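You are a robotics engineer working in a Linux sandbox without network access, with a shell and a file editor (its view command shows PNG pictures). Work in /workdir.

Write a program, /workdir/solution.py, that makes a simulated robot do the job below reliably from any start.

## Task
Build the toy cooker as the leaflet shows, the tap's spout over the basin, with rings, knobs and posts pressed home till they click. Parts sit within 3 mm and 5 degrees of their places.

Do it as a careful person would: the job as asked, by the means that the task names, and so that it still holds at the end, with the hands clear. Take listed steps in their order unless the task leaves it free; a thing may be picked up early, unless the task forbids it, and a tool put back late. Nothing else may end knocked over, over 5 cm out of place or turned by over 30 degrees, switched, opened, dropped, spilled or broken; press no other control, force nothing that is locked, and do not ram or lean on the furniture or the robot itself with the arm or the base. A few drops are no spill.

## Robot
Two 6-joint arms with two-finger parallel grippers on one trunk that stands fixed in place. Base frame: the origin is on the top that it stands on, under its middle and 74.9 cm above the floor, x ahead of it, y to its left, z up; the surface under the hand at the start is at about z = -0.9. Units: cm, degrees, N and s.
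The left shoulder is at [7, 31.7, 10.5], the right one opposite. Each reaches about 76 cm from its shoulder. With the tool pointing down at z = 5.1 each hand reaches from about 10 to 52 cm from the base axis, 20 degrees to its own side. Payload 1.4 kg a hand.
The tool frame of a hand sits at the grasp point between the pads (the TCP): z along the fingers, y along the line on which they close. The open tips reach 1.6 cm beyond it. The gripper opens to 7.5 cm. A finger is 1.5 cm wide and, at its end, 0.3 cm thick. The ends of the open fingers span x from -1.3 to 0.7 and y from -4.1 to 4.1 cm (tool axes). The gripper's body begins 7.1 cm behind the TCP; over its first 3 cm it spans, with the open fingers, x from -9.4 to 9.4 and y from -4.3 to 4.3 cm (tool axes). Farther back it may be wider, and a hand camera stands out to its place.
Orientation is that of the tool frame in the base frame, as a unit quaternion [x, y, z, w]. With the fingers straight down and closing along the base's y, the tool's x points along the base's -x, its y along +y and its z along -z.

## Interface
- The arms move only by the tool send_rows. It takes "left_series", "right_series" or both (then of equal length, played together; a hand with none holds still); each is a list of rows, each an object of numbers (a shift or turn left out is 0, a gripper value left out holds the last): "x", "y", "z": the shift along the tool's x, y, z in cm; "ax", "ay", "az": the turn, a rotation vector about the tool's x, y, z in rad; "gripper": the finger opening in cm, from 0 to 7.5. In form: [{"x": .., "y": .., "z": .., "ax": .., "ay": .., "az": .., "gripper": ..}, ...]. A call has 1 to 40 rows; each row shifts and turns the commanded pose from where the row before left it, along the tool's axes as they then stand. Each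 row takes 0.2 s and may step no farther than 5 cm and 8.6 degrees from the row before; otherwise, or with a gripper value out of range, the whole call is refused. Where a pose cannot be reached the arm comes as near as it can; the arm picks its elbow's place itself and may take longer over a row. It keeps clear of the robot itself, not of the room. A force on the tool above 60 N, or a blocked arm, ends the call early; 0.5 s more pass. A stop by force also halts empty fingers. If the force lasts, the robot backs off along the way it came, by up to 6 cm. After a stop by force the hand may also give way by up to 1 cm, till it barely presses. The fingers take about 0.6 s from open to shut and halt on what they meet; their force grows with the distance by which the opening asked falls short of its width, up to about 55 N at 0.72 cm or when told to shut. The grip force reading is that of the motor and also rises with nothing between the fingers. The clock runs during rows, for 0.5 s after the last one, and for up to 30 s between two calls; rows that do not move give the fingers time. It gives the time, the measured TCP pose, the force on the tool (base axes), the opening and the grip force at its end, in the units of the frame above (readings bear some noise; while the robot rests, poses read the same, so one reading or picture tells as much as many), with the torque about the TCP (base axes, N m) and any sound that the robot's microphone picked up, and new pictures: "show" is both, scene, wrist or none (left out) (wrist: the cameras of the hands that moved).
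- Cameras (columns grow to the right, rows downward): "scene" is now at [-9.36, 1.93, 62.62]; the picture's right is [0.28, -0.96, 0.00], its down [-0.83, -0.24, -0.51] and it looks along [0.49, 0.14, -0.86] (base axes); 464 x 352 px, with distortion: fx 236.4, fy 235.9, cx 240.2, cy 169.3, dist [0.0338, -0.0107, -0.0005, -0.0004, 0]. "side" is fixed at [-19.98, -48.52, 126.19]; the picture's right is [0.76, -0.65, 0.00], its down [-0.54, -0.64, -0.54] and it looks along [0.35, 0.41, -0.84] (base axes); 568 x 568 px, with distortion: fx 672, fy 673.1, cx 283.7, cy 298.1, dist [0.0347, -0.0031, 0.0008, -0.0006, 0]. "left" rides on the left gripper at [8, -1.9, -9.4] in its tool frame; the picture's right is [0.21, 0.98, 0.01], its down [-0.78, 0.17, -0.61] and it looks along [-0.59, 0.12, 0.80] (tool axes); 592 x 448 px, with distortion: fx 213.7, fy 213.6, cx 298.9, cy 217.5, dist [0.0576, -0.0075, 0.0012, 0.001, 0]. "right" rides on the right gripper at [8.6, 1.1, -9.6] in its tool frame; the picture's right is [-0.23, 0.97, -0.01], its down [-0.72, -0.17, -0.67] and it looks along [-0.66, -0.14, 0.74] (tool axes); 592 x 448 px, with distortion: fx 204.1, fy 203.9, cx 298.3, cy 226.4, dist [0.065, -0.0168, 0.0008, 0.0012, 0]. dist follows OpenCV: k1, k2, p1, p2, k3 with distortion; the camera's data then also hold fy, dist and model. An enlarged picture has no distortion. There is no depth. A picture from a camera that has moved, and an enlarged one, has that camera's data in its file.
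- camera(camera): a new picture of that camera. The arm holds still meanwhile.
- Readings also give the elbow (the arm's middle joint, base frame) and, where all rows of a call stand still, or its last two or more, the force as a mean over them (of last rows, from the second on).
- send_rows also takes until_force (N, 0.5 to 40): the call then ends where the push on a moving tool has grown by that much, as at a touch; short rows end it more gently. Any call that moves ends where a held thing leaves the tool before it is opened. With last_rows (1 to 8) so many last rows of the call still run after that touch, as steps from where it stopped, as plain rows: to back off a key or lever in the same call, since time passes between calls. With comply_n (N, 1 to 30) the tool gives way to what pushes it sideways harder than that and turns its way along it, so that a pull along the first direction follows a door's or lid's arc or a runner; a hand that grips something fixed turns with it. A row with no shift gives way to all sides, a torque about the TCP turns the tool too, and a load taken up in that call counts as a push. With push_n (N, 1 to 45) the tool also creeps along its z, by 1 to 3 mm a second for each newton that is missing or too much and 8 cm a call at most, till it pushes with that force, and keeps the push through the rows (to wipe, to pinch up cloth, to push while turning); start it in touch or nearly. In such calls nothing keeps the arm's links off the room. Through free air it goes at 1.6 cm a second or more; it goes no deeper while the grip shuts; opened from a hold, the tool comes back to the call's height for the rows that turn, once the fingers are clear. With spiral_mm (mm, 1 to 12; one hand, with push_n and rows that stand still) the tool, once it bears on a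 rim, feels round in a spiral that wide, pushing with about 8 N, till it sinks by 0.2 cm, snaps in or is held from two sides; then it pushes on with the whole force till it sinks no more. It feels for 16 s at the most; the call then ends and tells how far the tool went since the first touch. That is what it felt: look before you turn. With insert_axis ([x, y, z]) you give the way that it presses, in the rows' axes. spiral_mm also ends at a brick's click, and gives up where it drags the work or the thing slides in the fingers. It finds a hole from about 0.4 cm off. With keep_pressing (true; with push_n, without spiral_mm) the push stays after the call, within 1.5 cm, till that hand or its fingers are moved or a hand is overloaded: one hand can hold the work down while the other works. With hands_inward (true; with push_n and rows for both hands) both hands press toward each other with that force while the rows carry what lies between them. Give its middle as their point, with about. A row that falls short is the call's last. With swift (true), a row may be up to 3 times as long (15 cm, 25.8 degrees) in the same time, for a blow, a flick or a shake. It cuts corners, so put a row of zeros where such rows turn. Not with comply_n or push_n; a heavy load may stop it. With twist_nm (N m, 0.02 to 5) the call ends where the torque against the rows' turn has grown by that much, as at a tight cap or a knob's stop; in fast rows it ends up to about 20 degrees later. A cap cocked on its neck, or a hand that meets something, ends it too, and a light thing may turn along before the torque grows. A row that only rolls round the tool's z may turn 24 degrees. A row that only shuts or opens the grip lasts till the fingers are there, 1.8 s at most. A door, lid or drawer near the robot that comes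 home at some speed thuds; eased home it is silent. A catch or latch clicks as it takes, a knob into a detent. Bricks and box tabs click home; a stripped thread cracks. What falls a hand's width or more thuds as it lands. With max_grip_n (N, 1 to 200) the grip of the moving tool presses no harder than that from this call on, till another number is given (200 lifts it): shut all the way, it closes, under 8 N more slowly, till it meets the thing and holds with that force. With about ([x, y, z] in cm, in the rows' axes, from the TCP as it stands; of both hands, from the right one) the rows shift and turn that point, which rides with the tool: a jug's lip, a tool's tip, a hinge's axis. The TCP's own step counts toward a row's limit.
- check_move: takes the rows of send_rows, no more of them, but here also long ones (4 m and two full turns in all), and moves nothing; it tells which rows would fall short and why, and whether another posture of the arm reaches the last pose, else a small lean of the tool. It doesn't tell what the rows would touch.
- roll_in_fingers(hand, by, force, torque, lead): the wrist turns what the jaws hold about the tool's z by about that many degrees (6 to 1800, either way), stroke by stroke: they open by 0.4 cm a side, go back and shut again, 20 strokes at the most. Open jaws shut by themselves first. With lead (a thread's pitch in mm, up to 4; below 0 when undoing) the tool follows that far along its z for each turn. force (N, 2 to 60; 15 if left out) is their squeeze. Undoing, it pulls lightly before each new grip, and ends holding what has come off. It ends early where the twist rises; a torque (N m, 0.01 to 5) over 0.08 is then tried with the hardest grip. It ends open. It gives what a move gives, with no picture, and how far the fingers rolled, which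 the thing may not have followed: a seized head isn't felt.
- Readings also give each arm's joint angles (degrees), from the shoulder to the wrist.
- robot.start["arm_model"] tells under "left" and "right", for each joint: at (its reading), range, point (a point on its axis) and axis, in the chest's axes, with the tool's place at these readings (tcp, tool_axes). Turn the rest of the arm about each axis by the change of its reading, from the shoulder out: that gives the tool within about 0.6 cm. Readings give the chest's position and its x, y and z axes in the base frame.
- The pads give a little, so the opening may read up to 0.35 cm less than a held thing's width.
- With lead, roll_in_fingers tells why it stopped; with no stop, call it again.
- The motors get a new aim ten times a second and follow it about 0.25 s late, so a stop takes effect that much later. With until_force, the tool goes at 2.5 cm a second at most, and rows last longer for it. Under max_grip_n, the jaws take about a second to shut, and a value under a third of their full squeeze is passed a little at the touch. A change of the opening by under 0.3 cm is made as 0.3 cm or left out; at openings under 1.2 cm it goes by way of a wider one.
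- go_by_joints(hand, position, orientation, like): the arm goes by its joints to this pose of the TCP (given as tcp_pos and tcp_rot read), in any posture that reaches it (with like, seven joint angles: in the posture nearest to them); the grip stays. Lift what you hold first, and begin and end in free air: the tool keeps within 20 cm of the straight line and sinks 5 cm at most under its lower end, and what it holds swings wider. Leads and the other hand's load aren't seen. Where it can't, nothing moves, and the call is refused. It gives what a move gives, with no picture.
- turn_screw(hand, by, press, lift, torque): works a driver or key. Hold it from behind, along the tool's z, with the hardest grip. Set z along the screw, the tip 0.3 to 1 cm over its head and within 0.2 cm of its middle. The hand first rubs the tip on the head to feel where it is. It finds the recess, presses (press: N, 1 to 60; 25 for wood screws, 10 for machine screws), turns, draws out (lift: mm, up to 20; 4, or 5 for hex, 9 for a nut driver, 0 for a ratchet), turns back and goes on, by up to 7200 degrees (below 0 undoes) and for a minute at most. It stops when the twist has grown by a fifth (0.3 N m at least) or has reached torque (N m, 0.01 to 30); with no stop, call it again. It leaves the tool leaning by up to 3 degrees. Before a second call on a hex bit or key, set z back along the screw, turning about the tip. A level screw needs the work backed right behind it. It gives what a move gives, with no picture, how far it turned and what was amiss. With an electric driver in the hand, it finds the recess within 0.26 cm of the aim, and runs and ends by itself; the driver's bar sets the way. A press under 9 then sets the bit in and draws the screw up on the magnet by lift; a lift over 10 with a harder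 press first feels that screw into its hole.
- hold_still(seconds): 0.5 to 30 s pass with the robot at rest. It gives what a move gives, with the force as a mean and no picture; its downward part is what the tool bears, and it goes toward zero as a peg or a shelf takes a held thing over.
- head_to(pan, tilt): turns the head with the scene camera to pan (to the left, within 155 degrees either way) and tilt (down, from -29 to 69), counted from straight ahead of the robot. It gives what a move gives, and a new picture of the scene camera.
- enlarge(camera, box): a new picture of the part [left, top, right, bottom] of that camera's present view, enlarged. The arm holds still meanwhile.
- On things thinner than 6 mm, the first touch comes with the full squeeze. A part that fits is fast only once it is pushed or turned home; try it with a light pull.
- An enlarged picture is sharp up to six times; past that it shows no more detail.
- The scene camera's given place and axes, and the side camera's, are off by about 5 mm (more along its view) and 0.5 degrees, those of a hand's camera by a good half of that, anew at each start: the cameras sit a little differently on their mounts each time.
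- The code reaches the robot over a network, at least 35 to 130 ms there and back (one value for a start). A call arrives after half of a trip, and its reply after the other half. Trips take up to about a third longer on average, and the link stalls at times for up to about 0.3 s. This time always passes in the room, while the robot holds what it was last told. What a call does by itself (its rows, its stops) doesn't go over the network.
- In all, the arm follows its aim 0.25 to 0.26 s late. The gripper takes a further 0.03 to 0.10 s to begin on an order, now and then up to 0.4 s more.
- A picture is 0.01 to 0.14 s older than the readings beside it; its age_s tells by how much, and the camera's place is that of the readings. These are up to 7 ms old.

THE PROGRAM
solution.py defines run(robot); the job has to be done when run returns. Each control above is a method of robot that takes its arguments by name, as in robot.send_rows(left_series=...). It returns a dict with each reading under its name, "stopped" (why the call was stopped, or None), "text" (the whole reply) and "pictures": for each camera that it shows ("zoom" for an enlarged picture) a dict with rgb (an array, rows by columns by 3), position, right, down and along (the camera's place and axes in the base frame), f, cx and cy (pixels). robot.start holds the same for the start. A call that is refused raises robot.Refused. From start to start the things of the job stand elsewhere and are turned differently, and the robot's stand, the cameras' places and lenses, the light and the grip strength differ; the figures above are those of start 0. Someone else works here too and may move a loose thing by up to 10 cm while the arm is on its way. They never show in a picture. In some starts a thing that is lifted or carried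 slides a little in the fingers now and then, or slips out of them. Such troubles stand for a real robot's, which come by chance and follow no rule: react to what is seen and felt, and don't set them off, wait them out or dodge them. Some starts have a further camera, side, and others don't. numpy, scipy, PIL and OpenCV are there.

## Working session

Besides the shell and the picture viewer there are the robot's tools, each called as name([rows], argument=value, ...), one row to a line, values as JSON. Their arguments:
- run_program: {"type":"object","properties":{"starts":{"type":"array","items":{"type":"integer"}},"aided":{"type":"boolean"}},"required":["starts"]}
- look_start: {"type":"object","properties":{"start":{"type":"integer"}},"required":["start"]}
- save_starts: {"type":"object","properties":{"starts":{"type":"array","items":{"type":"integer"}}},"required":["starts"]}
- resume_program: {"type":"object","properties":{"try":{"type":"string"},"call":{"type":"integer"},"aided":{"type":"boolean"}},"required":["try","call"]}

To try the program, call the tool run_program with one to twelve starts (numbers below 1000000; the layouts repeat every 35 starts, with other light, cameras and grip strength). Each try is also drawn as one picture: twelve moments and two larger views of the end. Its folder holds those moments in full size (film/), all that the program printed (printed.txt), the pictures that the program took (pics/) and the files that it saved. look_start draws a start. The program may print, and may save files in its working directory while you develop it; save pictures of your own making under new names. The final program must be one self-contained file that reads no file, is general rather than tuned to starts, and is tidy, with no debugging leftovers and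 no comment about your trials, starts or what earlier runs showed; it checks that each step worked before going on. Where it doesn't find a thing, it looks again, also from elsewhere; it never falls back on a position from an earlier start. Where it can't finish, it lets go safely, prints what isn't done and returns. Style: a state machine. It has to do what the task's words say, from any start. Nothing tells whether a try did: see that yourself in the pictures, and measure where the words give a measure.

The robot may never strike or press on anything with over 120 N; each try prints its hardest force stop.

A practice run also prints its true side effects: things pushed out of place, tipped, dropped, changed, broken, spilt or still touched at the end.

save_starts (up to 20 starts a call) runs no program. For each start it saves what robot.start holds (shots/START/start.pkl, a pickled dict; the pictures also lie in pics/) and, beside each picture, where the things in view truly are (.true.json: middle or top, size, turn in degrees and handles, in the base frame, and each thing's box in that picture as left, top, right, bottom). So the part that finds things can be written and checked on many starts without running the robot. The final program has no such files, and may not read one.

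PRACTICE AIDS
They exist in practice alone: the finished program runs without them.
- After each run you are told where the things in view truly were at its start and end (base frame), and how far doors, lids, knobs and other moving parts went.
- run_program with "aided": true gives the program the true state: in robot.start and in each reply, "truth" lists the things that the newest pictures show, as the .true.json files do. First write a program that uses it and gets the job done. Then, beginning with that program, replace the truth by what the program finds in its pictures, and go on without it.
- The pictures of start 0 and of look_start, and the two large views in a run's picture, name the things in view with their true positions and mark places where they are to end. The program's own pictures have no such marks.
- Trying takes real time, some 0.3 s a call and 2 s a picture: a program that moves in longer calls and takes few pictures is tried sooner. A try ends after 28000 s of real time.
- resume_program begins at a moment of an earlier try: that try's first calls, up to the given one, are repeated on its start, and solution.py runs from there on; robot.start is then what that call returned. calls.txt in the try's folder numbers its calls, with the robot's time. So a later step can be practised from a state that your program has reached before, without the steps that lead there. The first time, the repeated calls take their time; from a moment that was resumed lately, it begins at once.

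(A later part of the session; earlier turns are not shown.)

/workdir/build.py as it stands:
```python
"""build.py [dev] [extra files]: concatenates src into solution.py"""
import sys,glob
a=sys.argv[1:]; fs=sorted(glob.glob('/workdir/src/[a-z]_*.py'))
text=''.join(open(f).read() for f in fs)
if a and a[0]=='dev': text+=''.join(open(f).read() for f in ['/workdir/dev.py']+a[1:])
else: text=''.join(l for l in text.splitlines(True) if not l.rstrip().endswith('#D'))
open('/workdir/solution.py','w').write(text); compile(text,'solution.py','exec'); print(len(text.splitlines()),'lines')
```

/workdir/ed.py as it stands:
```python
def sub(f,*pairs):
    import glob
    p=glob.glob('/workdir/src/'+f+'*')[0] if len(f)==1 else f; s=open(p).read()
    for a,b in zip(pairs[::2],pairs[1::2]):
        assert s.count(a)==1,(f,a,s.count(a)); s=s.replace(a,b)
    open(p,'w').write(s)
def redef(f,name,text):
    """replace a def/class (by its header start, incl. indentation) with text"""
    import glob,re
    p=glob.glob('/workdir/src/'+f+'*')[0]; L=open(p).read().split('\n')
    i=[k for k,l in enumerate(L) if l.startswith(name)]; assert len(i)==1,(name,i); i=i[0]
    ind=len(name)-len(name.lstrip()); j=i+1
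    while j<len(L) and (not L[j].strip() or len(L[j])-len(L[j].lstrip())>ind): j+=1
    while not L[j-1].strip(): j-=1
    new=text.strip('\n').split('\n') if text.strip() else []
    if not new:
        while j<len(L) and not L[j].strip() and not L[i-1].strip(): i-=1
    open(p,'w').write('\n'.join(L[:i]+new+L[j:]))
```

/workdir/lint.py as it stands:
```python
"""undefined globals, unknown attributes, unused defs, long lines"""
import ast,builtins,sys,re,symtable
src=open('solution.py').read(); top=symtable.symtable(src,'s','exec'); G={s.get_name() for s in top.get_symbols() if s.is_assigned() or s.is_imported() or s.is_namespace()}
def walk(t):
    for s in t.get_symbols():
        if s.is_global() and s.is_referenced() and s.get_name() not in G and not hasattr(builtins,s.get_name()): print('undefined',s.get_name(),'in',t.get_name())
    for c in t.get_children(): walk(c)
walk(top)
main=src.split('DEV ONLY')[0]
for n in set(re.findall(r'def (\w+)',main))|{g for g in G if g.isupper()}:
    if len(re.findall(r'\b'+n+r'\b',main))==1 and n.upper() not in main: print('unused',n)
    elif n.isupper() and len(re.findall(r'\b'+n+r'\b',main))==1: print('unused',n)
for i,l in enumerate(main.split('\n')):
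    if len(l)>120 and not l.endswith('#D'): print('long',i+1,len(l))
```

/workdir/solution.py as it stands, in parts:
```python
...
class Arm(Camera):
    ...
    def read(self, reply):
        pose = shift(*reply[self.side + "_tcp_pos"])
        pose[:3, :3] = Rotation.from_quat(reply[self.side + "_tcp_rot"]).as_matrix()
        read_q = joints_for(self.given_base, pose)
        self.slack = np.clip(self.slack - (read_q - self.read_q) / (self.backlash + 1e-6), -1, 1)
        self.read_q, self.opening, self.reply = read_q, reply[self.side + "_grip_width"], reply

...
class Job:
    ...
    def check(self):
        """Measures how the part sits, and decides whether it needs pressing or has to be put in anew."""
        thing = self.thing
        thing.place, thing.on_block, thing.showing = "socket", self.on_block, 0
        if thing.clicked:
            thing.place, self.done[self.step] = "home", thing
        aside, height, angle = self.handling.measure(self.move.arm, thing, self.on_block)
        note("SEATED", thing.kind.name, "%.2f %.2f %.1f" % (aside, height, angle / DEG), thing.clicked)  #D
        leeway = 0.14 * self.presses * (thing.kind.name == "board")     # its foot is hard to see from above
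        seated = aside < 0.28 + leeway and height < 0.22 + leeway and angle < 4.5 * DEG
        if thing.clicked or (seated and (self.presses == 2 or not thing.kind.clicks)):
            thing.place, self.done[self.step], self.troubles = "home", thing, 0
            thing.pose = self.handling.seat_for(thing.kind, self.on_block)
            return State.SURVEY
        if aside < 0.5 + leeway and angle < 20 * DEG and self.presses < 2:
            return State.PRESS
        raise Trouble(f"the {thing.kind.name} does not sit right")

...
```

```bash
cd /workdir && ./py <<'E'
from ed import *
sub('z','''        seated = aside''','''        leeway += 0.3 * (thing.kind.name == "tap" and len(self.done) > 1)   # it mirrors the parts put in after it
        seated = aside''','''(thing.kind.name == "board")     # its foot''','''(thing.kind.name == "board")         # its foot''')
E
python3 build.py; python3 lint.py; grep -n "#D\|note(\|overlay\|snapshot\|open(\|pickle\|truth\|start [0-9]\|run [0-9]" solution.py; awk 'length>120{print FILENAME": "FNR}' solution.py; sed -n 1,75p solution.py; python3 -c "
import ast,sys; ast.parse(open('solution.py').read()); import solution; print('ok')"
```

```text
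2671 lines
"""Builds the toy cooker of the leaflet with two arms, guided by the head and hand cameras.

Lengths are in cm and angles in radians; a pose is a 4 x 4 matrix in the base frame.
"""
import copy
import itertools
import re
from collections import Counter, namedtuple
from enum import Enum

import cv2
import numpy as np
from scipy import ndimage
from scipy.optimize import least_squares
from scipy.spatial import ConvexHull
from scipy.spatial.distance import cdist
from scipy.spatial.transform import Rotation

DEG = np.pi / 180
X, Y, Z = 0, 1, 2
RANDOM = np.random.default_rng(0)


class Trouble(Exception):
    """A step did not work out; the state machine decides how to go on."""


# ---------------------------------------------------------------- poses

def twist(v):
    """The poses that shift by v[..., :3] and turn by the rotation vectors v[..., 3:]."""
    v = np.asarray(v, float)
    out = np.zeros(v.shape[:-1] + (4, 4))
    out[..., :3, :3] = Rotation.from_rotvec(v[..., 3:].reshape(-1, 3)).as_matrix().reshape(v.shape[:-1] + (3, 3))
    out[..., :3, 3], out[..., 3, 3] = v[..., :3], 1
    return out


def untwist(pose):
    turns = Rotation.from_matrix(pose[..., :3, :3].reshape(-1, 3, 3)).as_rotvec()
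    return np.concatenate([pose[..., :3, 3], turns.reshape(pose.shape[:-2] + (3,))], -1)


def shift(x=0.0, y=0.0, z=0.0):
    out = np.tile(np.eye(4), np.broadcast(x, y, z).shape + (1, 1))
    out[..., 0, 3], out[..., 1, 3], out[..., 2, 3] = x, y, z
    return out


def turn(axis, angle):
    i, j = (axis + 1) % 3, (axis + 2) % 3
    out = np.tile(np.eye(4), np.shape(angle) + (1, 1))
    out[..., i, i] = out[..., j, j] = np.cos(angle)
    out[..., j, i] = np.sin(angle)
    out[..., i, j] = -out[..., j, i]
    return out


def inverse(pose):
    out = np.array(pose)
    out[..., :3, :3] = np.swapaxes(pose[..., :3, :3], -1, -2)
    out[..., :3, 3:] = -out[..., :3, :3] @ pose[..., :3, 3:]
    return out


def spin(pose, vectors):
    return vectors @ np.swapaxes(pose[..., :3, :3], -1, -2)


def carry(pose, points):
    return spin(pose, points) + pose[..., None, :3, 3]


def length(v):
    return np.sqrt(np.einsum("...i,...i", v, v))
ok
```

```bash
cd /workdir && grep -n "#D" src/*.py | grep -v "^\S*\s*\(note(\|for arm in room.arms: note\)" | cut -c1-200; echo; grep -n "#D" src/*.py | grep "RANDOM\|= " | grep -v "self.fit = fit" | cut -c1-160; cat lint.py | head -30
```

```text
src/e_plan.py:88:        self.heights = heights  #D
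src/f_survey.py:121:        self.fit = fit  #D
src/f_survey.py:140:        self.fit = fit  #D
src/z_job.py:31:            snapshot(self)  #D

src/e_plan.py:88:        self.heights = heights  #D
"""undefined globals, unknown attributes, unused defs, long lines"""
import ast,builtins,sys,re,symtable
src=open('solution.py').read(); top=symtable.symtable(src,'s','exec'); G={s.get_name() for s in top.get_symbols() if s.is_assigned() or s.is_imported() or s.is_namespace()}
def walk(t):
    for s in t.get_symbols():
        if s.is_global() and s.is_referenced() and s.get_name() not in G and not hasattr(builtins,s.get_name()): print('undefined',s.get_name(),'in',t.get_name())
    for c in t.get_children(): walk(c)
walk(top)
main=src.split('DEV ONLY')[0]
for n in set(re.findall(r'def (\w+)',main))|{g for g in G if g.isupper()}:
    if len(re.findall(r'\b'+n+r'\b',main))==1 and n.upper() not in main: print('unused',n)
    elif n.isupper() and len(re.findall(r'\b'+n+r'\b',main))==1: print('unused',n)
for i,l in enumerate(main.split('\n')):
    if len(l)>120 and not l.endswith('#D'): print('long',i+1,len(l))
```

```bash
cd /workdir && cp -r src src_040 && python3 build.py && wc -l solution.py && md5sum solution.py && grep -n "#D" solution.py | head; python3 -c "import solution; print('ok')"
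```

```text
2671 lines
2671 solution.py
68368a1b66135cc15ebe9dc078e8cbd4  solution.py
ok
```

run_program(starts=[269,270,271,272,273,274,275,276,277,278,279,280])

```text
start 269: the program ran to its end; ended at 1285 s after 892 calls; force stops 0; side effects: none; picture: runs/040_start269/film.png
truly, at the start (base frame, cm): toy cooker block middle [34.9, -8.9, 3.0], turned -80.0 degrees; toy sink basin middle [33.6, -42.7, 0.6], turned -11.0 degrees; toy tap middle [12.1, 12.7, 0.2], turned -152.0 degrees; tiled back board middle [36.7, 22.7, 4.9], turned 52.0 degrees; red toy plank middle [49.4, -39.7, 0.2], turned -80.0 degrees; toy hob ring middle [22.2, -25.7, 0.1], turned 161.0 degrees; toy hob ring middle [48.3, -5.3, 0.1], turned 169.0 degrees; red toy knob middle [53.1, -25.8, 0.3], turned 89.0 degrees; red toy knob middle [60.0, -32.1, 0.3], turned 63.0 degrees; blue toy knob middle [22.5, -39.3, 0.3], turned 170.0 degrees; grooved post middle [38.1, 31.7, 6.7], turned 52.0 degrees; grooved post middle [28.3, 19.0, 6.7], turned 52.0 degrees; parts rest middle [34.9, 24.0, 0.4], turned -128.0 degrees; ball of twine middle [68.2, 53.3, 3.1], turned -131.0 degrees; leaflet middle [66.6, -5.1, 12.9], turned -86.0 degrees
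truly, at the end (base frame, cm): toy cooker block middle [22.9, -5.0, 3.0], turned -81.0 degrees; toy sink basin middle [23.3, -11.6, 5.1], turned 57.0 degrees; toy tap middle [26.3, -11.2, 7.1], turned -82.0 degrees; tiled back board middle [29.3, -4.1, 10.5], turned 99.0 degrees; red toy plank middle [29.4, -4.0, 16.2], turned 99.0 degrees; toy hob ring middle [22.0, 3.2, 6.3], turned -85.0 degrees; toy hob ring middle [22.9, -3.1, 6.3], turned -167.0 degrees; red toy knob middle [16.1, 2.3, 6.5], turned 98.0 degrees; red toy knob middle [17.0, -4.0, 6.5], turned 101.0 degrees; blue toy knob middle [18.3, -12.4, 6.5], turned -140.0 degrees; grooved post middle [27.7, 7.0, 10.2], turned -81.0 degrees; grooved post middle [31.0, -15.1, 10.2], turned 99.0 degrees
The cooker is built.

start 270: the program ran to its end; ended at 1255 s after 833 calls; force stops 0; side effects: none; picture: runs/040_start270/film.png
truly, at the start (base frame, cm): toy cooker block middle [17.7, -2.6, 3.3], turned -84.0 degrees; toy sink basin middle [45.2, -7.8, 0.8], turned -175.0 degrees; toy tap middle [33.2, 1.1, 0.4], turned 48.0 degrees; tiled back board middle [45.8, 25.9, 5.2], turned 76.0 degrees; red toy plank middle [42.8, -47.9, 0.3], turned 11.0 degrees; toy hob ring middle [15.9, -41.5, 0.3], turned -28.0 degrees; toy hob ring middle [28.5, -19.2, 0.3], turned -22.0 degrees; red toy knob middle [28.2, -35.3, 0.5], turned 146.0 degrees; red toy knob middle [21.3, -45.7, 0.5], turned -138.0 degrees; blue toy knob middle [27.7, -28.1, 0.5], turned 31.0 degrees; grooved post middle [43.5, 35.1, 7.1], turned 76.0 degrees; grooved post middle [39.4, 19.0, 7.1], turned 76.0 degrees; parts rest middle [43.6, 26.5, 0.6], turned -104.0 degrees; leaflet middle [64.2,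 -2.7, 12.3], turned -100.0 degrees; pencil case middle [58.3, -64.2, 2.4], turned -73.0 degrees
truly, at the end (base frame, cm): toy cooker block middle [17.7, -2.6, 3.3], turned -84.0 degrees; toy sink basin middle [17.8, -9.6, 5.4], turned -159.0 degrees; toy tap middle [20.9, -9.2, 7.5], turned -85.0 degrees; tiled back board middle [24.4, -2.0, 11.0], turned -84.0 degrees; red toy plank middle [24.5, -2.0, 17.0], turned 96.0 degrees; toy hob ring middle [17.8, -0.7, 6.7], turned 37.0 degrees; toy hob ring middle [17.2, 6.0, 6.7], turned 74.0 degrees; red toy knob middle [11.7, -1.3, 6.9], turned -58.0 degrees; red toy knob middle [11.0, 5.4, 6.9], turned 18.0 degrees; blue toy knob middle [12.5, -10.0, 6.9], turned 37.0 degrees; grooved post middle [25.6, -13.5, 10.8], turned -84.0 degrees; grooved post middle [23.3, 9.5, 10.8], turned 96.0 degrees
The cooker is built.

start 271: the program ran to its end; ended at 1148 s after 766 calls; force stops 0; side effects: none; picture: runs/040_start271/film.png
truly, at the start (base frame, cm): toy cooker block middle [21.0, -11.8, 3.6], turned -78.0 degrees; toy sink basin middle [47.8, -44.3, 1.1], turned 89.0 degrees; toy tap middle [17.1, 14.2, 0.6], turned 162.0 degrees; tiled back board middle [38.9, 12.5, 5.5], turned 99.0 degrees; red toy plank middle [58.2, -36.3, 0.6], turned -90.0 degrees; toy hob ring middle [20.3, -43.9, 0.5], turned -68.0 degrees; toy hob ring middle [33.0, -57.5, 0.5], turned -133.0 degrees; red toy knob middle [17.9, -33.7, 0.8], turned -36.0 degrees; red toy knob middle [40.5, -41.2, 0.8], turned 172.0 degrees; blue toy knob middle [39.8, -26.7, 0.8], turned 11.0 degrees; grooved post middle [33.1, 20.2, 7.5], turned 99.0 degrees; grooved post middle [35.7, 3.5, 7.5], turned 99.0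 degrees; parts rest middle [36.6, 12.2, 0.9], turned -81.0 degrees; leaflet middle [58.5, 8.5, 12.2], turned -88.0 degrees; ball of twine middle [62.4, 50.6, 3.2], turned -71.0 degrees
truly, at the end (base frame, cm): toy cooker block middle [20.9, -11.8, 3.6], turned -79.0 degrees; toy sink basin middle [21.7, -18.8, 5.7], turned -154.0 degrees; toy tap middle [24.8, -18.2, 7.8], turned -78.0 degrees; tiled back board middle [27.6, -10.4, 11.4], turned 101.0 degrees; red toy plank middle [27.7, -10.5, 17.5], turned 101.0 degrees; toy hob ring middle [20.8, -9.8, 7.0], turned 49.0 degrees; toy hob ring middle [19.5, -3.1, 7.0], turned -15.0 degrees; red toy knob middle [14.7, -11.0, 7.3], turned 50.0 degrees; red toy knob middle [13.3, -4.4, 7.3], turned -41.0 degrees; blue toy knob middle [16.4, -19.8, 7.3], turned 38.0 degrees; grooved post middle [25.4, 1.1, 11.2], turned 100.0 degrees; grooved post middle [30.0, -22.0, 11.2], turned 101.0 degrees
take: the tap is not where it was
The cooker is built.

start 272: the program ran to its end; ended at 1146 s after 791 calls; force stops 0; side effects: none; picture: runs/040_start272/film.png
truly, at the start (base frame, cm): toy cooker block middle [34.0, 19.1, 2.8], turned 169.0 degrees; toy sink basin middle [21.8, -22.1, 0.4], turned -152.0 degrees; toy tap middle [47.8, 45.2, -0.1], turned -70.0 degrees; tiled back board middle [32.3, 51.6, 4.7], turned 103.0 degrees; red toy plank middle [38.6, -17.5, -0.1], turned -98.0 degrees; toy hob ring middle [9.7, 10.3, -0.2], turned -32.0 degrees; toy hob ring middle [49.0, -16.6, -0.2], turned -118.0 degrees; red toy knob middle [25.6, 4.4, 0.1], turned 31.0 degrees; red toy knob middle [39.7, 2.2, 0.1], turned 155.0 degrees; blue toy knob middle [29.4, -2.1, 0.1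], turned 72.0 degrees; grooved post middle [26.0, 58.6, 6.6], turned 103.0 degrees; grooved post middle [29.8, 42.5, 6.6], turned -77.0 degrees; pencil case middle [53.4, -40.1, 1.9], turned -130.0 degrees; parts rest middle [30.0, 51.1, 0.2], turned -77.0 degrees; leaflet middle [64.9, 8.4, 12.3], turned -94.0 degrees
truly, at the end (base frame, cm): toy cooker block middle [34.0, 19.1, 2.8], turned 169.0 degrees; toy sink basin middle [27.4, 20.9, 4.9], turned -102.0 degrees; toy tap middle [26.8, 17.9, 7.0], turned 170.0 degrees; tiled back board middle [32.7, 12.5, 10.5], turned -11.0 degrees; red toy plank middle [32.7, 12.5, 16.4], turned -11.0 degrees; toy hob ring middle [42.4, 17.2, 6.2], turned 17.0 degrees; toy hob ring middle [35.9, 18.5, 6.2], turned -98.0 degrees; red toy knob middle [37.0, 24.5, 6.4], turned 111.0 degrees; red toy knob middle [43.5, 23.3, 6.4], turned -140.0 degrees; blue toy knob middle [28.4, 26.1, 6.4], turned -179.0 degrees; grooved post middle [21.5, 14.6, 10.2], turned -11.0 degrees; grooved post middle [44.0, 10.4, 10.2], turned 169.0 degrees
The cooker is built.

start 273: the program ran to its end; ended at 1286 s after 873 calls; force stops 0; side effects: none; picture: runs/040_start273/film.png
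truly, at the start (base frame, cm): toy cooker block middle [36.1, 2.7, 3.5], turned 7.0 degrees; toy sink basin middle [53.0, -22.5, 0.7], turned -60.0 degrees; toy tap middle [23.7, 22.6, 0.3], turned -167.0 degrees; tiled back board middle [38.1, 33.0, 5.6], turned 101.0 degrees; red toy plank middle [57.7, -34.1, 0.2], turned -20.0 degrees; toy hob ring middle [27.2, -51.5, 0.1], turned 157.0 degrees; toy hob ring middle [20.2, -38.0, 0.1], turned 51.0 degrees; red toy knob middle [40.4, -36.6, 0.4], turned -67.0 degrees; red toy knob middle [42.4, -18.5, 0.4], turned -153.0 degrees; blue toy knob middle [33.3, -21.1, 0.4], turned -147.0 degrees; grooved post middle [31.5, 41.1, 7.7], turned -83.0 degrees; grooved post middle [35.0, 23.0, 7.7], turned 101.0 degrees; parts rest middle [35.6, 32.5, 0.5], turned -79.0 degrees; ball of twine middle [62.5, 57.6, 2.7], turned -70.0 degrees; leaflet middle [64.5, 1.1, 12.8], turned -81.0 degrees; pencil case middle [74.7, -52.1, 2.4], turned -124.0 degrees
truly, at the end (base frame, cm): toy cooker block middle [32.6, 6.9, 3.5], turned -9.0 degrees; toy sink basin middle [40.1, 5.2, 5.8], turned -27.0 degrees; toy tap middle [40.6, 8.5, 8.1], turned -8.0 degrees; tiled back board middle [33.8, 14.3, 12.0], turned 171.0 degrees; red toy plank middle [33.7, 14.3, 18.6], turned -9.0 degrees; toy hob ring middle [30.5, 7.5, 7.2], turned -137.0 degrees; toy hob ring middle [23.3, 8.6, 7.2], turned 177.0 degrees; red toy knob middle [22.2, 1.9, 7.5], turned 15.0 degrees; red toy knob middle [29.5, 0.8, 7.5], turned -100.0 degrees; blue toy knob middle [39.1, -0.7, 7.5], turned -112.0 degrees; grooved post middle [21.1, 16.2, 11.7], turned 171.0 degrees; grooved post middle [46.4, 12.3, 11.7], turned 171.0 degrees
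The cooker is built.

start 274: the program ran to its end; ended at 1518 s after 1064 calls; force stops 0; side effects: none; picture: runs/040_start274/film.png
truly, at the start (base frame, cm): toy cooker block middle [39.3, 10.1, 3.1], turned -102.0 degrees; toy sink basin middle [31.2, -8.8, 0.5], turned 44.0 degrees; toy tap middle [23.2, 27.1, 0.1], turned 29.0 degrees; tiled back board middle [45.7, 39.2, 5.0], turned 57.0 degrees; red toy plank middle [42.3, -25.6, 0.0], turned -100.0 degrees; toy hob ring middle [12.7, -19.9, 0.0], turned -76.0 degrees; toy hob ring middle [16.8, 5.0, 0.0], turned -59.0 degrees; red toy knob middle [21.9, -21.5, 0.2], turned 36.0 degrees; red toy knob middle [19.9, -14.4, 0.2], turned -30.0 degrees; blue toy knob middle [25.3, -34.6, 0.2], turned 159.0 degrees; grooved post middle [46.5, 48.8, 7.0], turned 57.0 degrees; grooved post middle [37.2, 34.6, 7.0], turned 57.0 degrees; parts rest middle [43.7, 40.5, 0.3], turned -123.0 degrees; pencil case middle [51.6, -47.6, 2.1], turned -171.0 degrees; leaflet middle [66.1, -1.8, 12.9], turned -100.0 degrees
truly, at the end (base frame, cm): toy cooker block middle [23.0, 6.1, 3.1], turned -86.0 degrees; toy sink basin middle [22.8, -1.0, 5.2], turned 27.0 degrees; toy tap middle [26.1, -0.8, 7.3], turned -86.0 degrees; tiled back board middle [29.9, 6.5, 10.9], turned -86.0 degrees; red toy plank middle [29.9, 6.5, 17.0], turned -86.0 degrees; toy hob ring middle [23.2, 8.1, 6.5], turned -133.0 degrees; toy hob ring middle [22.8, 14.9, 6.5], turned -71.0 degrees; red toy knob middle [16.9, 7.7, 6.7], turned 39.0 degrees; red toy knob middle [16.5, 14.5, 6.7], turned 19.0 degrees; blue toy knob middle [17.5, -1.3, 6.7], turned 174.0 degrees; grooved post middle [30.6, -5.3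, 10.7], turned -85.0 degrees; grooved post middle [29.2, 18.3, 10.7], turned 93.0 degrees
The cooker is built.

start 275: the program ran to its end; ended at 1139 s after 587 calls; force stops 0; side effects: none; picture: runs/040_start275/film.png
truly, at the start (base frame, cm): toy cooker block middle [40.9, 23.6, 3.3], turned -124.0 degrees; toy sink basin middle [11.8, -11.0, 0.5], turned 84.0 degrees; toy tap middle [36.3, 65.8, 1.6], turned 102.0 degrees; tiled back board middle [50.8, 55.0, 5.4], turned 100.0 degrees; red toy plank middle [41.1, -17.5, 0.0], turned -117.0 degrees; toy hob ring middle [25.7, -11.8, -0.1], turned -73.0 degrees; toy hob ring middle [14.0, -0.1, -0.1], turned 155.0 degrees; red toy knob middle [31.0, 6.0, 0.2], turned -133.0 degrees; red toy knob middle [23.3, -3.7, 0.2], turned 120.0 degrees; blue toy knob middle [10.0, 12.5, 0.2], turned -158.0 degrees; grooved post middle [44.4, 63.1, 7.5], turned 100.0 degrees; grooved post middle [47.4, 45.1, 7.5], turned 103.0 degrees; pencil case middle [58.6, -40.5, 2.1], turned -98.0 degrees; parts rest middle [48.2, 54.5, 0.3], turned -80.0 degrees; leaflet middle [69.1, 27.2, 12.3], turned -104.0 degrees
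truly, at the end (base frame, cm): toy cooker block middle [33.0, 27.7, 3.3], turned -154.0 degrees; toy sink basin middle [14.8, -6.4, 1.9], turned 58.0 degrees; toy tap middle [36.3, 65.8, 1.6], turned 102.0 degrees; tiled back board middle [50.8, 55.0, 5.4], turned 100.0 degrees; red toy plank middle [41.1, -17.5, 0.0], turned -117.0 degrees; toy hob ring middle [25.7, -11.8, -0.1], turned -73.0 degrees; toy hob ring middle [14.0, -0.1, -0.1], turned 155.0 degrees; red toy knob middle [24.7, 3.3, 0.2], turned -133.0 degrees; red toy knob middle [23.3, -3.7, 0.2], turned 120.0 degrees; blue toy knob middle [10.0, 12.5, 0.2], turned -158.0 degrees; grooved post middle [44.4, 63.1, 7.5], turned 100.0 degrees; grooved post middle [47.4, 45.1, 7.5], turned 103.0 degrees
place: stopped in row 7 (left hand): the held thing left the tool; the commanded pose is now the measured o
choose: the basin is not to be found
choose: the basin is not to be found
choose: the basin is not to be found
choose: the basin is not to be found
choose: the basin is not to be found
choose: the basin is not to be found
choose: the basin is not to be found
Not put in: basin, tap, ring, ring, red knob, red knob, blue knob, post, post, board, plank

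start 276: the program ran to its end; ended at 1192 s after 783 calls; force stops 0; side effects: none; picture: runs/040_start276/film.png
truly, at the start (base frame, cm): toy cooker block middle [17.8, 6.8, 3.5], turned 88.0 degrees; toy sink basin middle [39.8, -5.1, 1.1], turned 112.0 degrees; toy tap middle [43.0, 35.4, 0.6], turned 85.0 degrees; tiled back board middle [26.9, 43.1, 5.4], turned 65.0 degrees; red toy plank middle [42.9, -26.9, 0.6], turned 88.0 degrees; toy hob ring middle [51.7, -5.3, 0.5], turned -12.0 degrees; toy hob ring middle [35.8, 8.0, 0.5], turned 87.0 degrees; red toy knob middle [54.5, -12.0, 0.8], turned 177.0 degrees; red toy knob middle [18.2, -22.9, 0.8], turned -19.0 degrees; blue toy knob middle [33.8, -32.7, 0.8], turned 157.0 degrees; grooved post middle [26.4, 52.4, 7.2], turned 62.0 degrees; grooved post middle [19.5, 37.6, 7.2], turned 67.0 degrees; parts rest middle [24.8, 44.1, 0.9], turned -115.0 degrees; leaflet middle [63.0, 21.6, 13.3], turned -86.0 degrees; pencil case middle [63.8, -41.5, 3.0], turned -79.0 degrees
truly, at the end (base frame, cm): toy cooker block middle [17.8, 6.8, 3.5], turned 88.0 degrees; toy sink basin middle [18.7, 13.5, 5.6], turned 155.0 degrees; toy tap middle [15.6, 13.6, 7.6], turned 88.0 degrees; tiled back board middle [11.2, 7.1, 11.0], turned -92.0 degrees; red toy plank middle [11.2, 7.0, 16.9], turned 88.0 degrees; toy hob ring middle [17.2, -1.6, 6.8], turned 60.0 degrees; toy hob ring middle [17.5, 4.9, 6.8], turned 55.0 degrees; red toy knob middle [23.5, 4.7, 7.0], turned 175.0 degrees; red toy knob middle [23.3, -1.8, 7.0], turned 39.0 degrees; blue toy knob middle [23.8, 13.3, 7.0], turned -100.0 degrees; grooved post middle [10.8, -4.2, 10.8], turned -91.0 degrees; grooved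 post middle [11.6, 18.4, 10.8], turned -92.0 degrees
The cooker is built.

start 277: the program ran to its end; ended at 1372 s after 872 calls; force stops 0; side effects: none; picture: runs/040_start277/film.png
truly, at the start (base frame, cm): toy cooker block middle [23.2, -4.7, 3.6], turned -174.0 degrees; toy sink basin middle [22.2, -55.5, 1.1], turned 39.0 degrees; toy tap middle [28.8, 13.4, 0.7], turned 82.0 degrees; tiled back board middle [26.3, 27.5, 5.5], turned 92.0 degrees; red toy plank middle [46.0, -41.5, 0.7], turned -74.0 degrees; toy hob ring middle [27.1, -31.0, 0.6], turned -36.0 degrees; toy hob ring middle [23.2, -23.1, 0.6], turned 16.0 degrees; red toy knob middle [32.5, -48.6, 0.8], turned 83.0 degrees; red toy knob middle [18.9, -39.1, 0.8], turned 161.0 degrees; blue toy knob middle [34.0, -16.5, 0.8], turned -12.0 degrees; grooved post middle [21.5, 35.6, 7.4], turned 92.0 degrees; grooved post middle [22.1, 19.1, 7.4], turned 92.0 degrees; parts rest middle [23.9, 27.4, 0.9], turned -88.0 degrees; leaflet middle [58.8, 4.6, 14.1], turned -73.0 degrees; ball of twine middle [69.3, 50.1, 3.2], turned -78.0 degrees; pencil case middle [67.6, -56.0, 2.7], turned -161.0 degrees
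truly, at the end (base frame, cm): toy cooker block middle [23.4, -1.2, 3.6], turned -176.0 degrees; toy sink basin middle [16.6, -1.0, 5.7], turned 164.0 degrees; toy tap middle [16.7, -4.1, 7.7], turned -176.0 degrees; tiled back board middle [23.8, -7.9, 11.2], turned 4.0 degrees; red toy plank middle [23.8, -7.9, 17.2], turned 4.0 degrees; toy hob ring middle [31.9, -0.9, 6.9], turned 13.0 degrees; toy hob ring middle [25.3, -1.3, 6.9], turned 35.0 degrees; red toy knob middle [31.5, 5.2, 7.2], turned 177.0 degrees; red toy knob middle [24.9, 4.8, 7.2], turned -75.0 degrees; blue toy knob middle [16.2, 4.2, 7.2], turned 36.0 degrees; grooved post middle [12.4, -8.7, 11.0], turned 4.0 degrees; grooved post middle [35.3, -7.1, 11.0], turned 4.0 degrees
The cooker is built.

start 278: the program ran to its end; ended at 1419 s after 919 calls; force stops 0; side effects: none; picture: runs/040_start278/film.png
truly, at the start (base frame, cm): toy cooker block middle [30.9, 9.6, 3.3], turned -106.0 degrees; toy sink basin middle [29.0, -15.3, 0.7], turned 101.0 degrees; toy tap middle [31.7, 51.8, 0.2], turned -146.0 degrees; tiled back board middle [44.9, 37.2, 5.4], turned 78.0 degrees; red toy plank middle [30.1, -31.4, 0.1], turned 169.0 degrees; toy hob ring middle [-2.9, -12.7, 0.1], turned 109.0 degrees; toy hob ring middle [15.5, -15.5, 0.1], turned 150.0 degrees; red toy knob middle [37.5, -21.1, 0.3], turned -86.0 degrees; red toy knob middle [42.8, 6.0, 0.3], turned 3.0 degrees; blue toy knob middle [9.3, 2.2, 0.3], turned 178.0 degrees; grooved post middle [42.0, 46.9, 7.4], turned 78.0 degrees; grooved post middle [38.3, 29.5, 7.4], turned 78.0 degrees; parts rest middle [42.4, 37.7, 0.5], turned -102.0 degrees; pencil case middle [49.4, -50.7, 2.3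], turned -162.0 degrees; leaflet middle [60.7, -9.7, 11.7], turned -105.0 degrees
truly, at the end (base frame, cm): toy cooker block middle [22.9, 9.7, 3.3], turned -92.0 degrees; toy sink basin middle [22.1, 2.4, 5.6], turned 130.0 degrees; toy tap middle [25.4, 2.3, 7.8], turned -92.0 degrees; tiled back board middle [30.1, 9.5, 11.5], turned -92.0 degrees; red toy plank middle [30.1, 9.5, 17.9], turned -92.0 degrees; toy hob ring middle [23.3, 11.8, 6.9], turned 91.0 degrees; toy hob ring middle [23.5, 18.9, 6.9], turned 163.0 degrees; red toy knob middle [16.7, 12.0, 7.2], turned 1.0 degrees; red toy knob middle [16.9, 19.1, 7.2], turned 2.0 degrees; blue toy knob middle [16.4, 2.6, 7.2], turned -169.0 degrees; grooved post middle [29.7, -2.8, 11.3], turned -91.0 degrees; grooved post middle [30.5, 21.9, 11.3], turned 88.0 degrees
take: stopped in row 4 (left hand): the held thing left the tool; the commanded pose is now the measured o
The cooker is built.

start 279: the program ran to its end; ended at 1243 s after 857 calls; force stops 0; side effects: none; picture: runs/040_start279/film.png
truly, at the start (base frame, cm): toy cooker block middle [33.3, 12.5, 3.0], turned -43.0 degrees; toy sink basin middle [-10.2, -7.4, 0.4], turned -36.0 degrees; toy tap middle [60.4, 21.7, -0.1], turned -150.0 degrees; tiled back board middle [57.7, 37.9, 5.0], turned 19.0 degrees; red toy plank middle [22.5, -13.6, -0.1], turned -138.0 degrees; toy hob ring middle [12.4, -6.8, -0.2], turned -122.0 degrees; toy hob ring middle [22.6, -22.1, -0.2], turned -103.0 degrees; red toy knob middle [8.3, -2.6, 0.1], turned 122.0 degrees; red toy knob middle [-2.3, 10.6, 0.1], turned 62.0 degrees; blue toy knob middle [13.2, 8.4, 0.1], turned -118.0 degrees; grooved post middle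 [64.4, 45.2, 7.0], turned 19.0 degrees; grooved post middle [48.0, 39.5, 7.0], turned 19.0 degrees; pencil case middle [26.9, -47.9, 2.0], turned -146.0 degrees; parts rest middle [56.9, 40.2, 0.2], turned -161.0 degrees; leaflet middle [55.0, -8.8, 12.5], turned -133.0 degrees
truly, at the end (base frame, cm): toy cooker block middle [33.3, 12.5, 3.0], turned -43.0 degrees; toy sink basin middle [38.0, 7.1, 5.2], turned -66.0 degrees; toy tap middle [40.2, 9.5, 7.3], turned -44.0 degrees; tiled back board middle [38.1, 17.6, 11.0], turned -43.0 degrees; red toy plank middle [38.1, 17.6, 17.2], turned -44.0 degrees; toy hob ring middle [32.0, 14.2, 6.5], turned -75.0 degrees; toy hob ring middle [27.0, 18.9, 6.5], turned -42.0 degrees; red toy knob middle [22.5, 14.3, 6.7], turned 4.0 degrees; red toy knob middle [27.6, 9.5, 6.7], turned -146.0 degrees; blue toy knob middle [34.3, 3.2, 6.7], turned -11.0 degrees; grooved post middle [46.9, 9.4, 10.8], turned -43.0 degrees; grooved post middle [29.4, 25.9, 10.8], turned -44.0 degrees
place: no free way for the right arm
The cooker is built.

start 280: the program ran to its end; ended at 1491 s after 925 calls; force stops 0; side effects: none; picture: runs/040_start280/film.png
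truly, at the start (base frame, cm): toy cooker block middle [41.7, 24.0, 2.8], turned 86.0 degrees; toy sink basin middle [26.8, -19.2, 0.3], turned 91.0 degrees; toy tap middle [21.2, 40.2, -0.1], turned 12.0 degrees; tiled back board middle [42.4, 52.7, 4.7], turned 103.0 degrees; red toy plank middle [50.1, -8.7, -0.1], turned 90.0 degrees; toy hob ring middle [26.7, -9.4, -0.2], turned -127.0 degrees; toy hob ring middle [27.1, -1.8, -0.2], turned 95.0 degrees; red toy knob middle [23.4, 28.2, 0.1], turned -2.0 degrees; red toy knob middle [27.0, 8.3, 0.1], turned 84.0 degrees; blue toy knob middle [12.9, -22.3, 0.1], turned -171.0 degrees; grooved post middle [36.2, 59.6, 6.5], turned 103.0 degrees; grooved post middle [40.0, 43.7, 6.5], turned 103.0 degrees; parts rest middle [40.1, 52.1, 0.2], turned -77.0 degrees; pencil case middle [68.6, -28.1, 2.2], turned -87.0 degrees
truly, at the end (base frame, cm): toy cooker block middle [41.6, 20.2, 2.8], turned 116.0 degrees; toy sink basin middle [39.2, 26.4, 4.9], turned 161.0 degrees; toy tap middle [36.4, 25.1, 6.9], turned 116.0 degrees; tiled back board middle [35.7, 17.2, 10.3], turned -64.0 degrees; red toy plank middle [35.7, 17.3, 16.2], turned 116.0 degrees; toy hob ring middle [45.1, 12.4, 6.1], turned -86.0 degrees; toy hob ring middle [42.2, 18.3, 6.1], turned 121.0 degrees; red toy knob middle [47.7, 21.0, 6.3], turned 175.0 degrees; red toy knob middle [50.5, 15.1, 6.3], turned 125.0 degrees; blue toy knob middle [43.9, 28.7, 6.3], turned 20.0 degrees; grooved post middle [40.6, 7.1, 10.1], turned -64.0 degrees; grooved post middle [30.7, 27.4, 10.1], turned 114.0 degrees
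take: the basin has moved
The cooker is built.
```

```bash
cd /workdir && ls runs/040_start275 runs/040_start275/film && cat runs/040_start275/printed.txt && grep -n "left the tool" runs/040_start275/calls.txt | head; wc -l runs/040_start275/calls.txt
```

```text
runs/040_start275:
calls.txt
film
film.png
pics
printed.txt
solution.py

runs/040_start275/film:
00_0s.png
01_88s.png
02_287s.png
03_437s.png
04_611s.png
05_824s.png
06_837s.png
07_1009s.png
08_1049s.png
09_1090s.png
10_1135s.png
11_1139s.png
place: stopped in row 7 (left hand): the held thing left the tool; the commanded pose is now the measured o
choose: the basin is not to be found
choose: the basin is not to be found
choose: the basin is not to be found
choose: the basin is not to be found
choose: the basin is not to be found
choose: the basin is not to be found
choose: the basin is not to be found
Not put in: basin, tap, ring, ring, red knob, red knob, blue knob, post, post, board, plank
587 runs/040_start275/calls.txt
```

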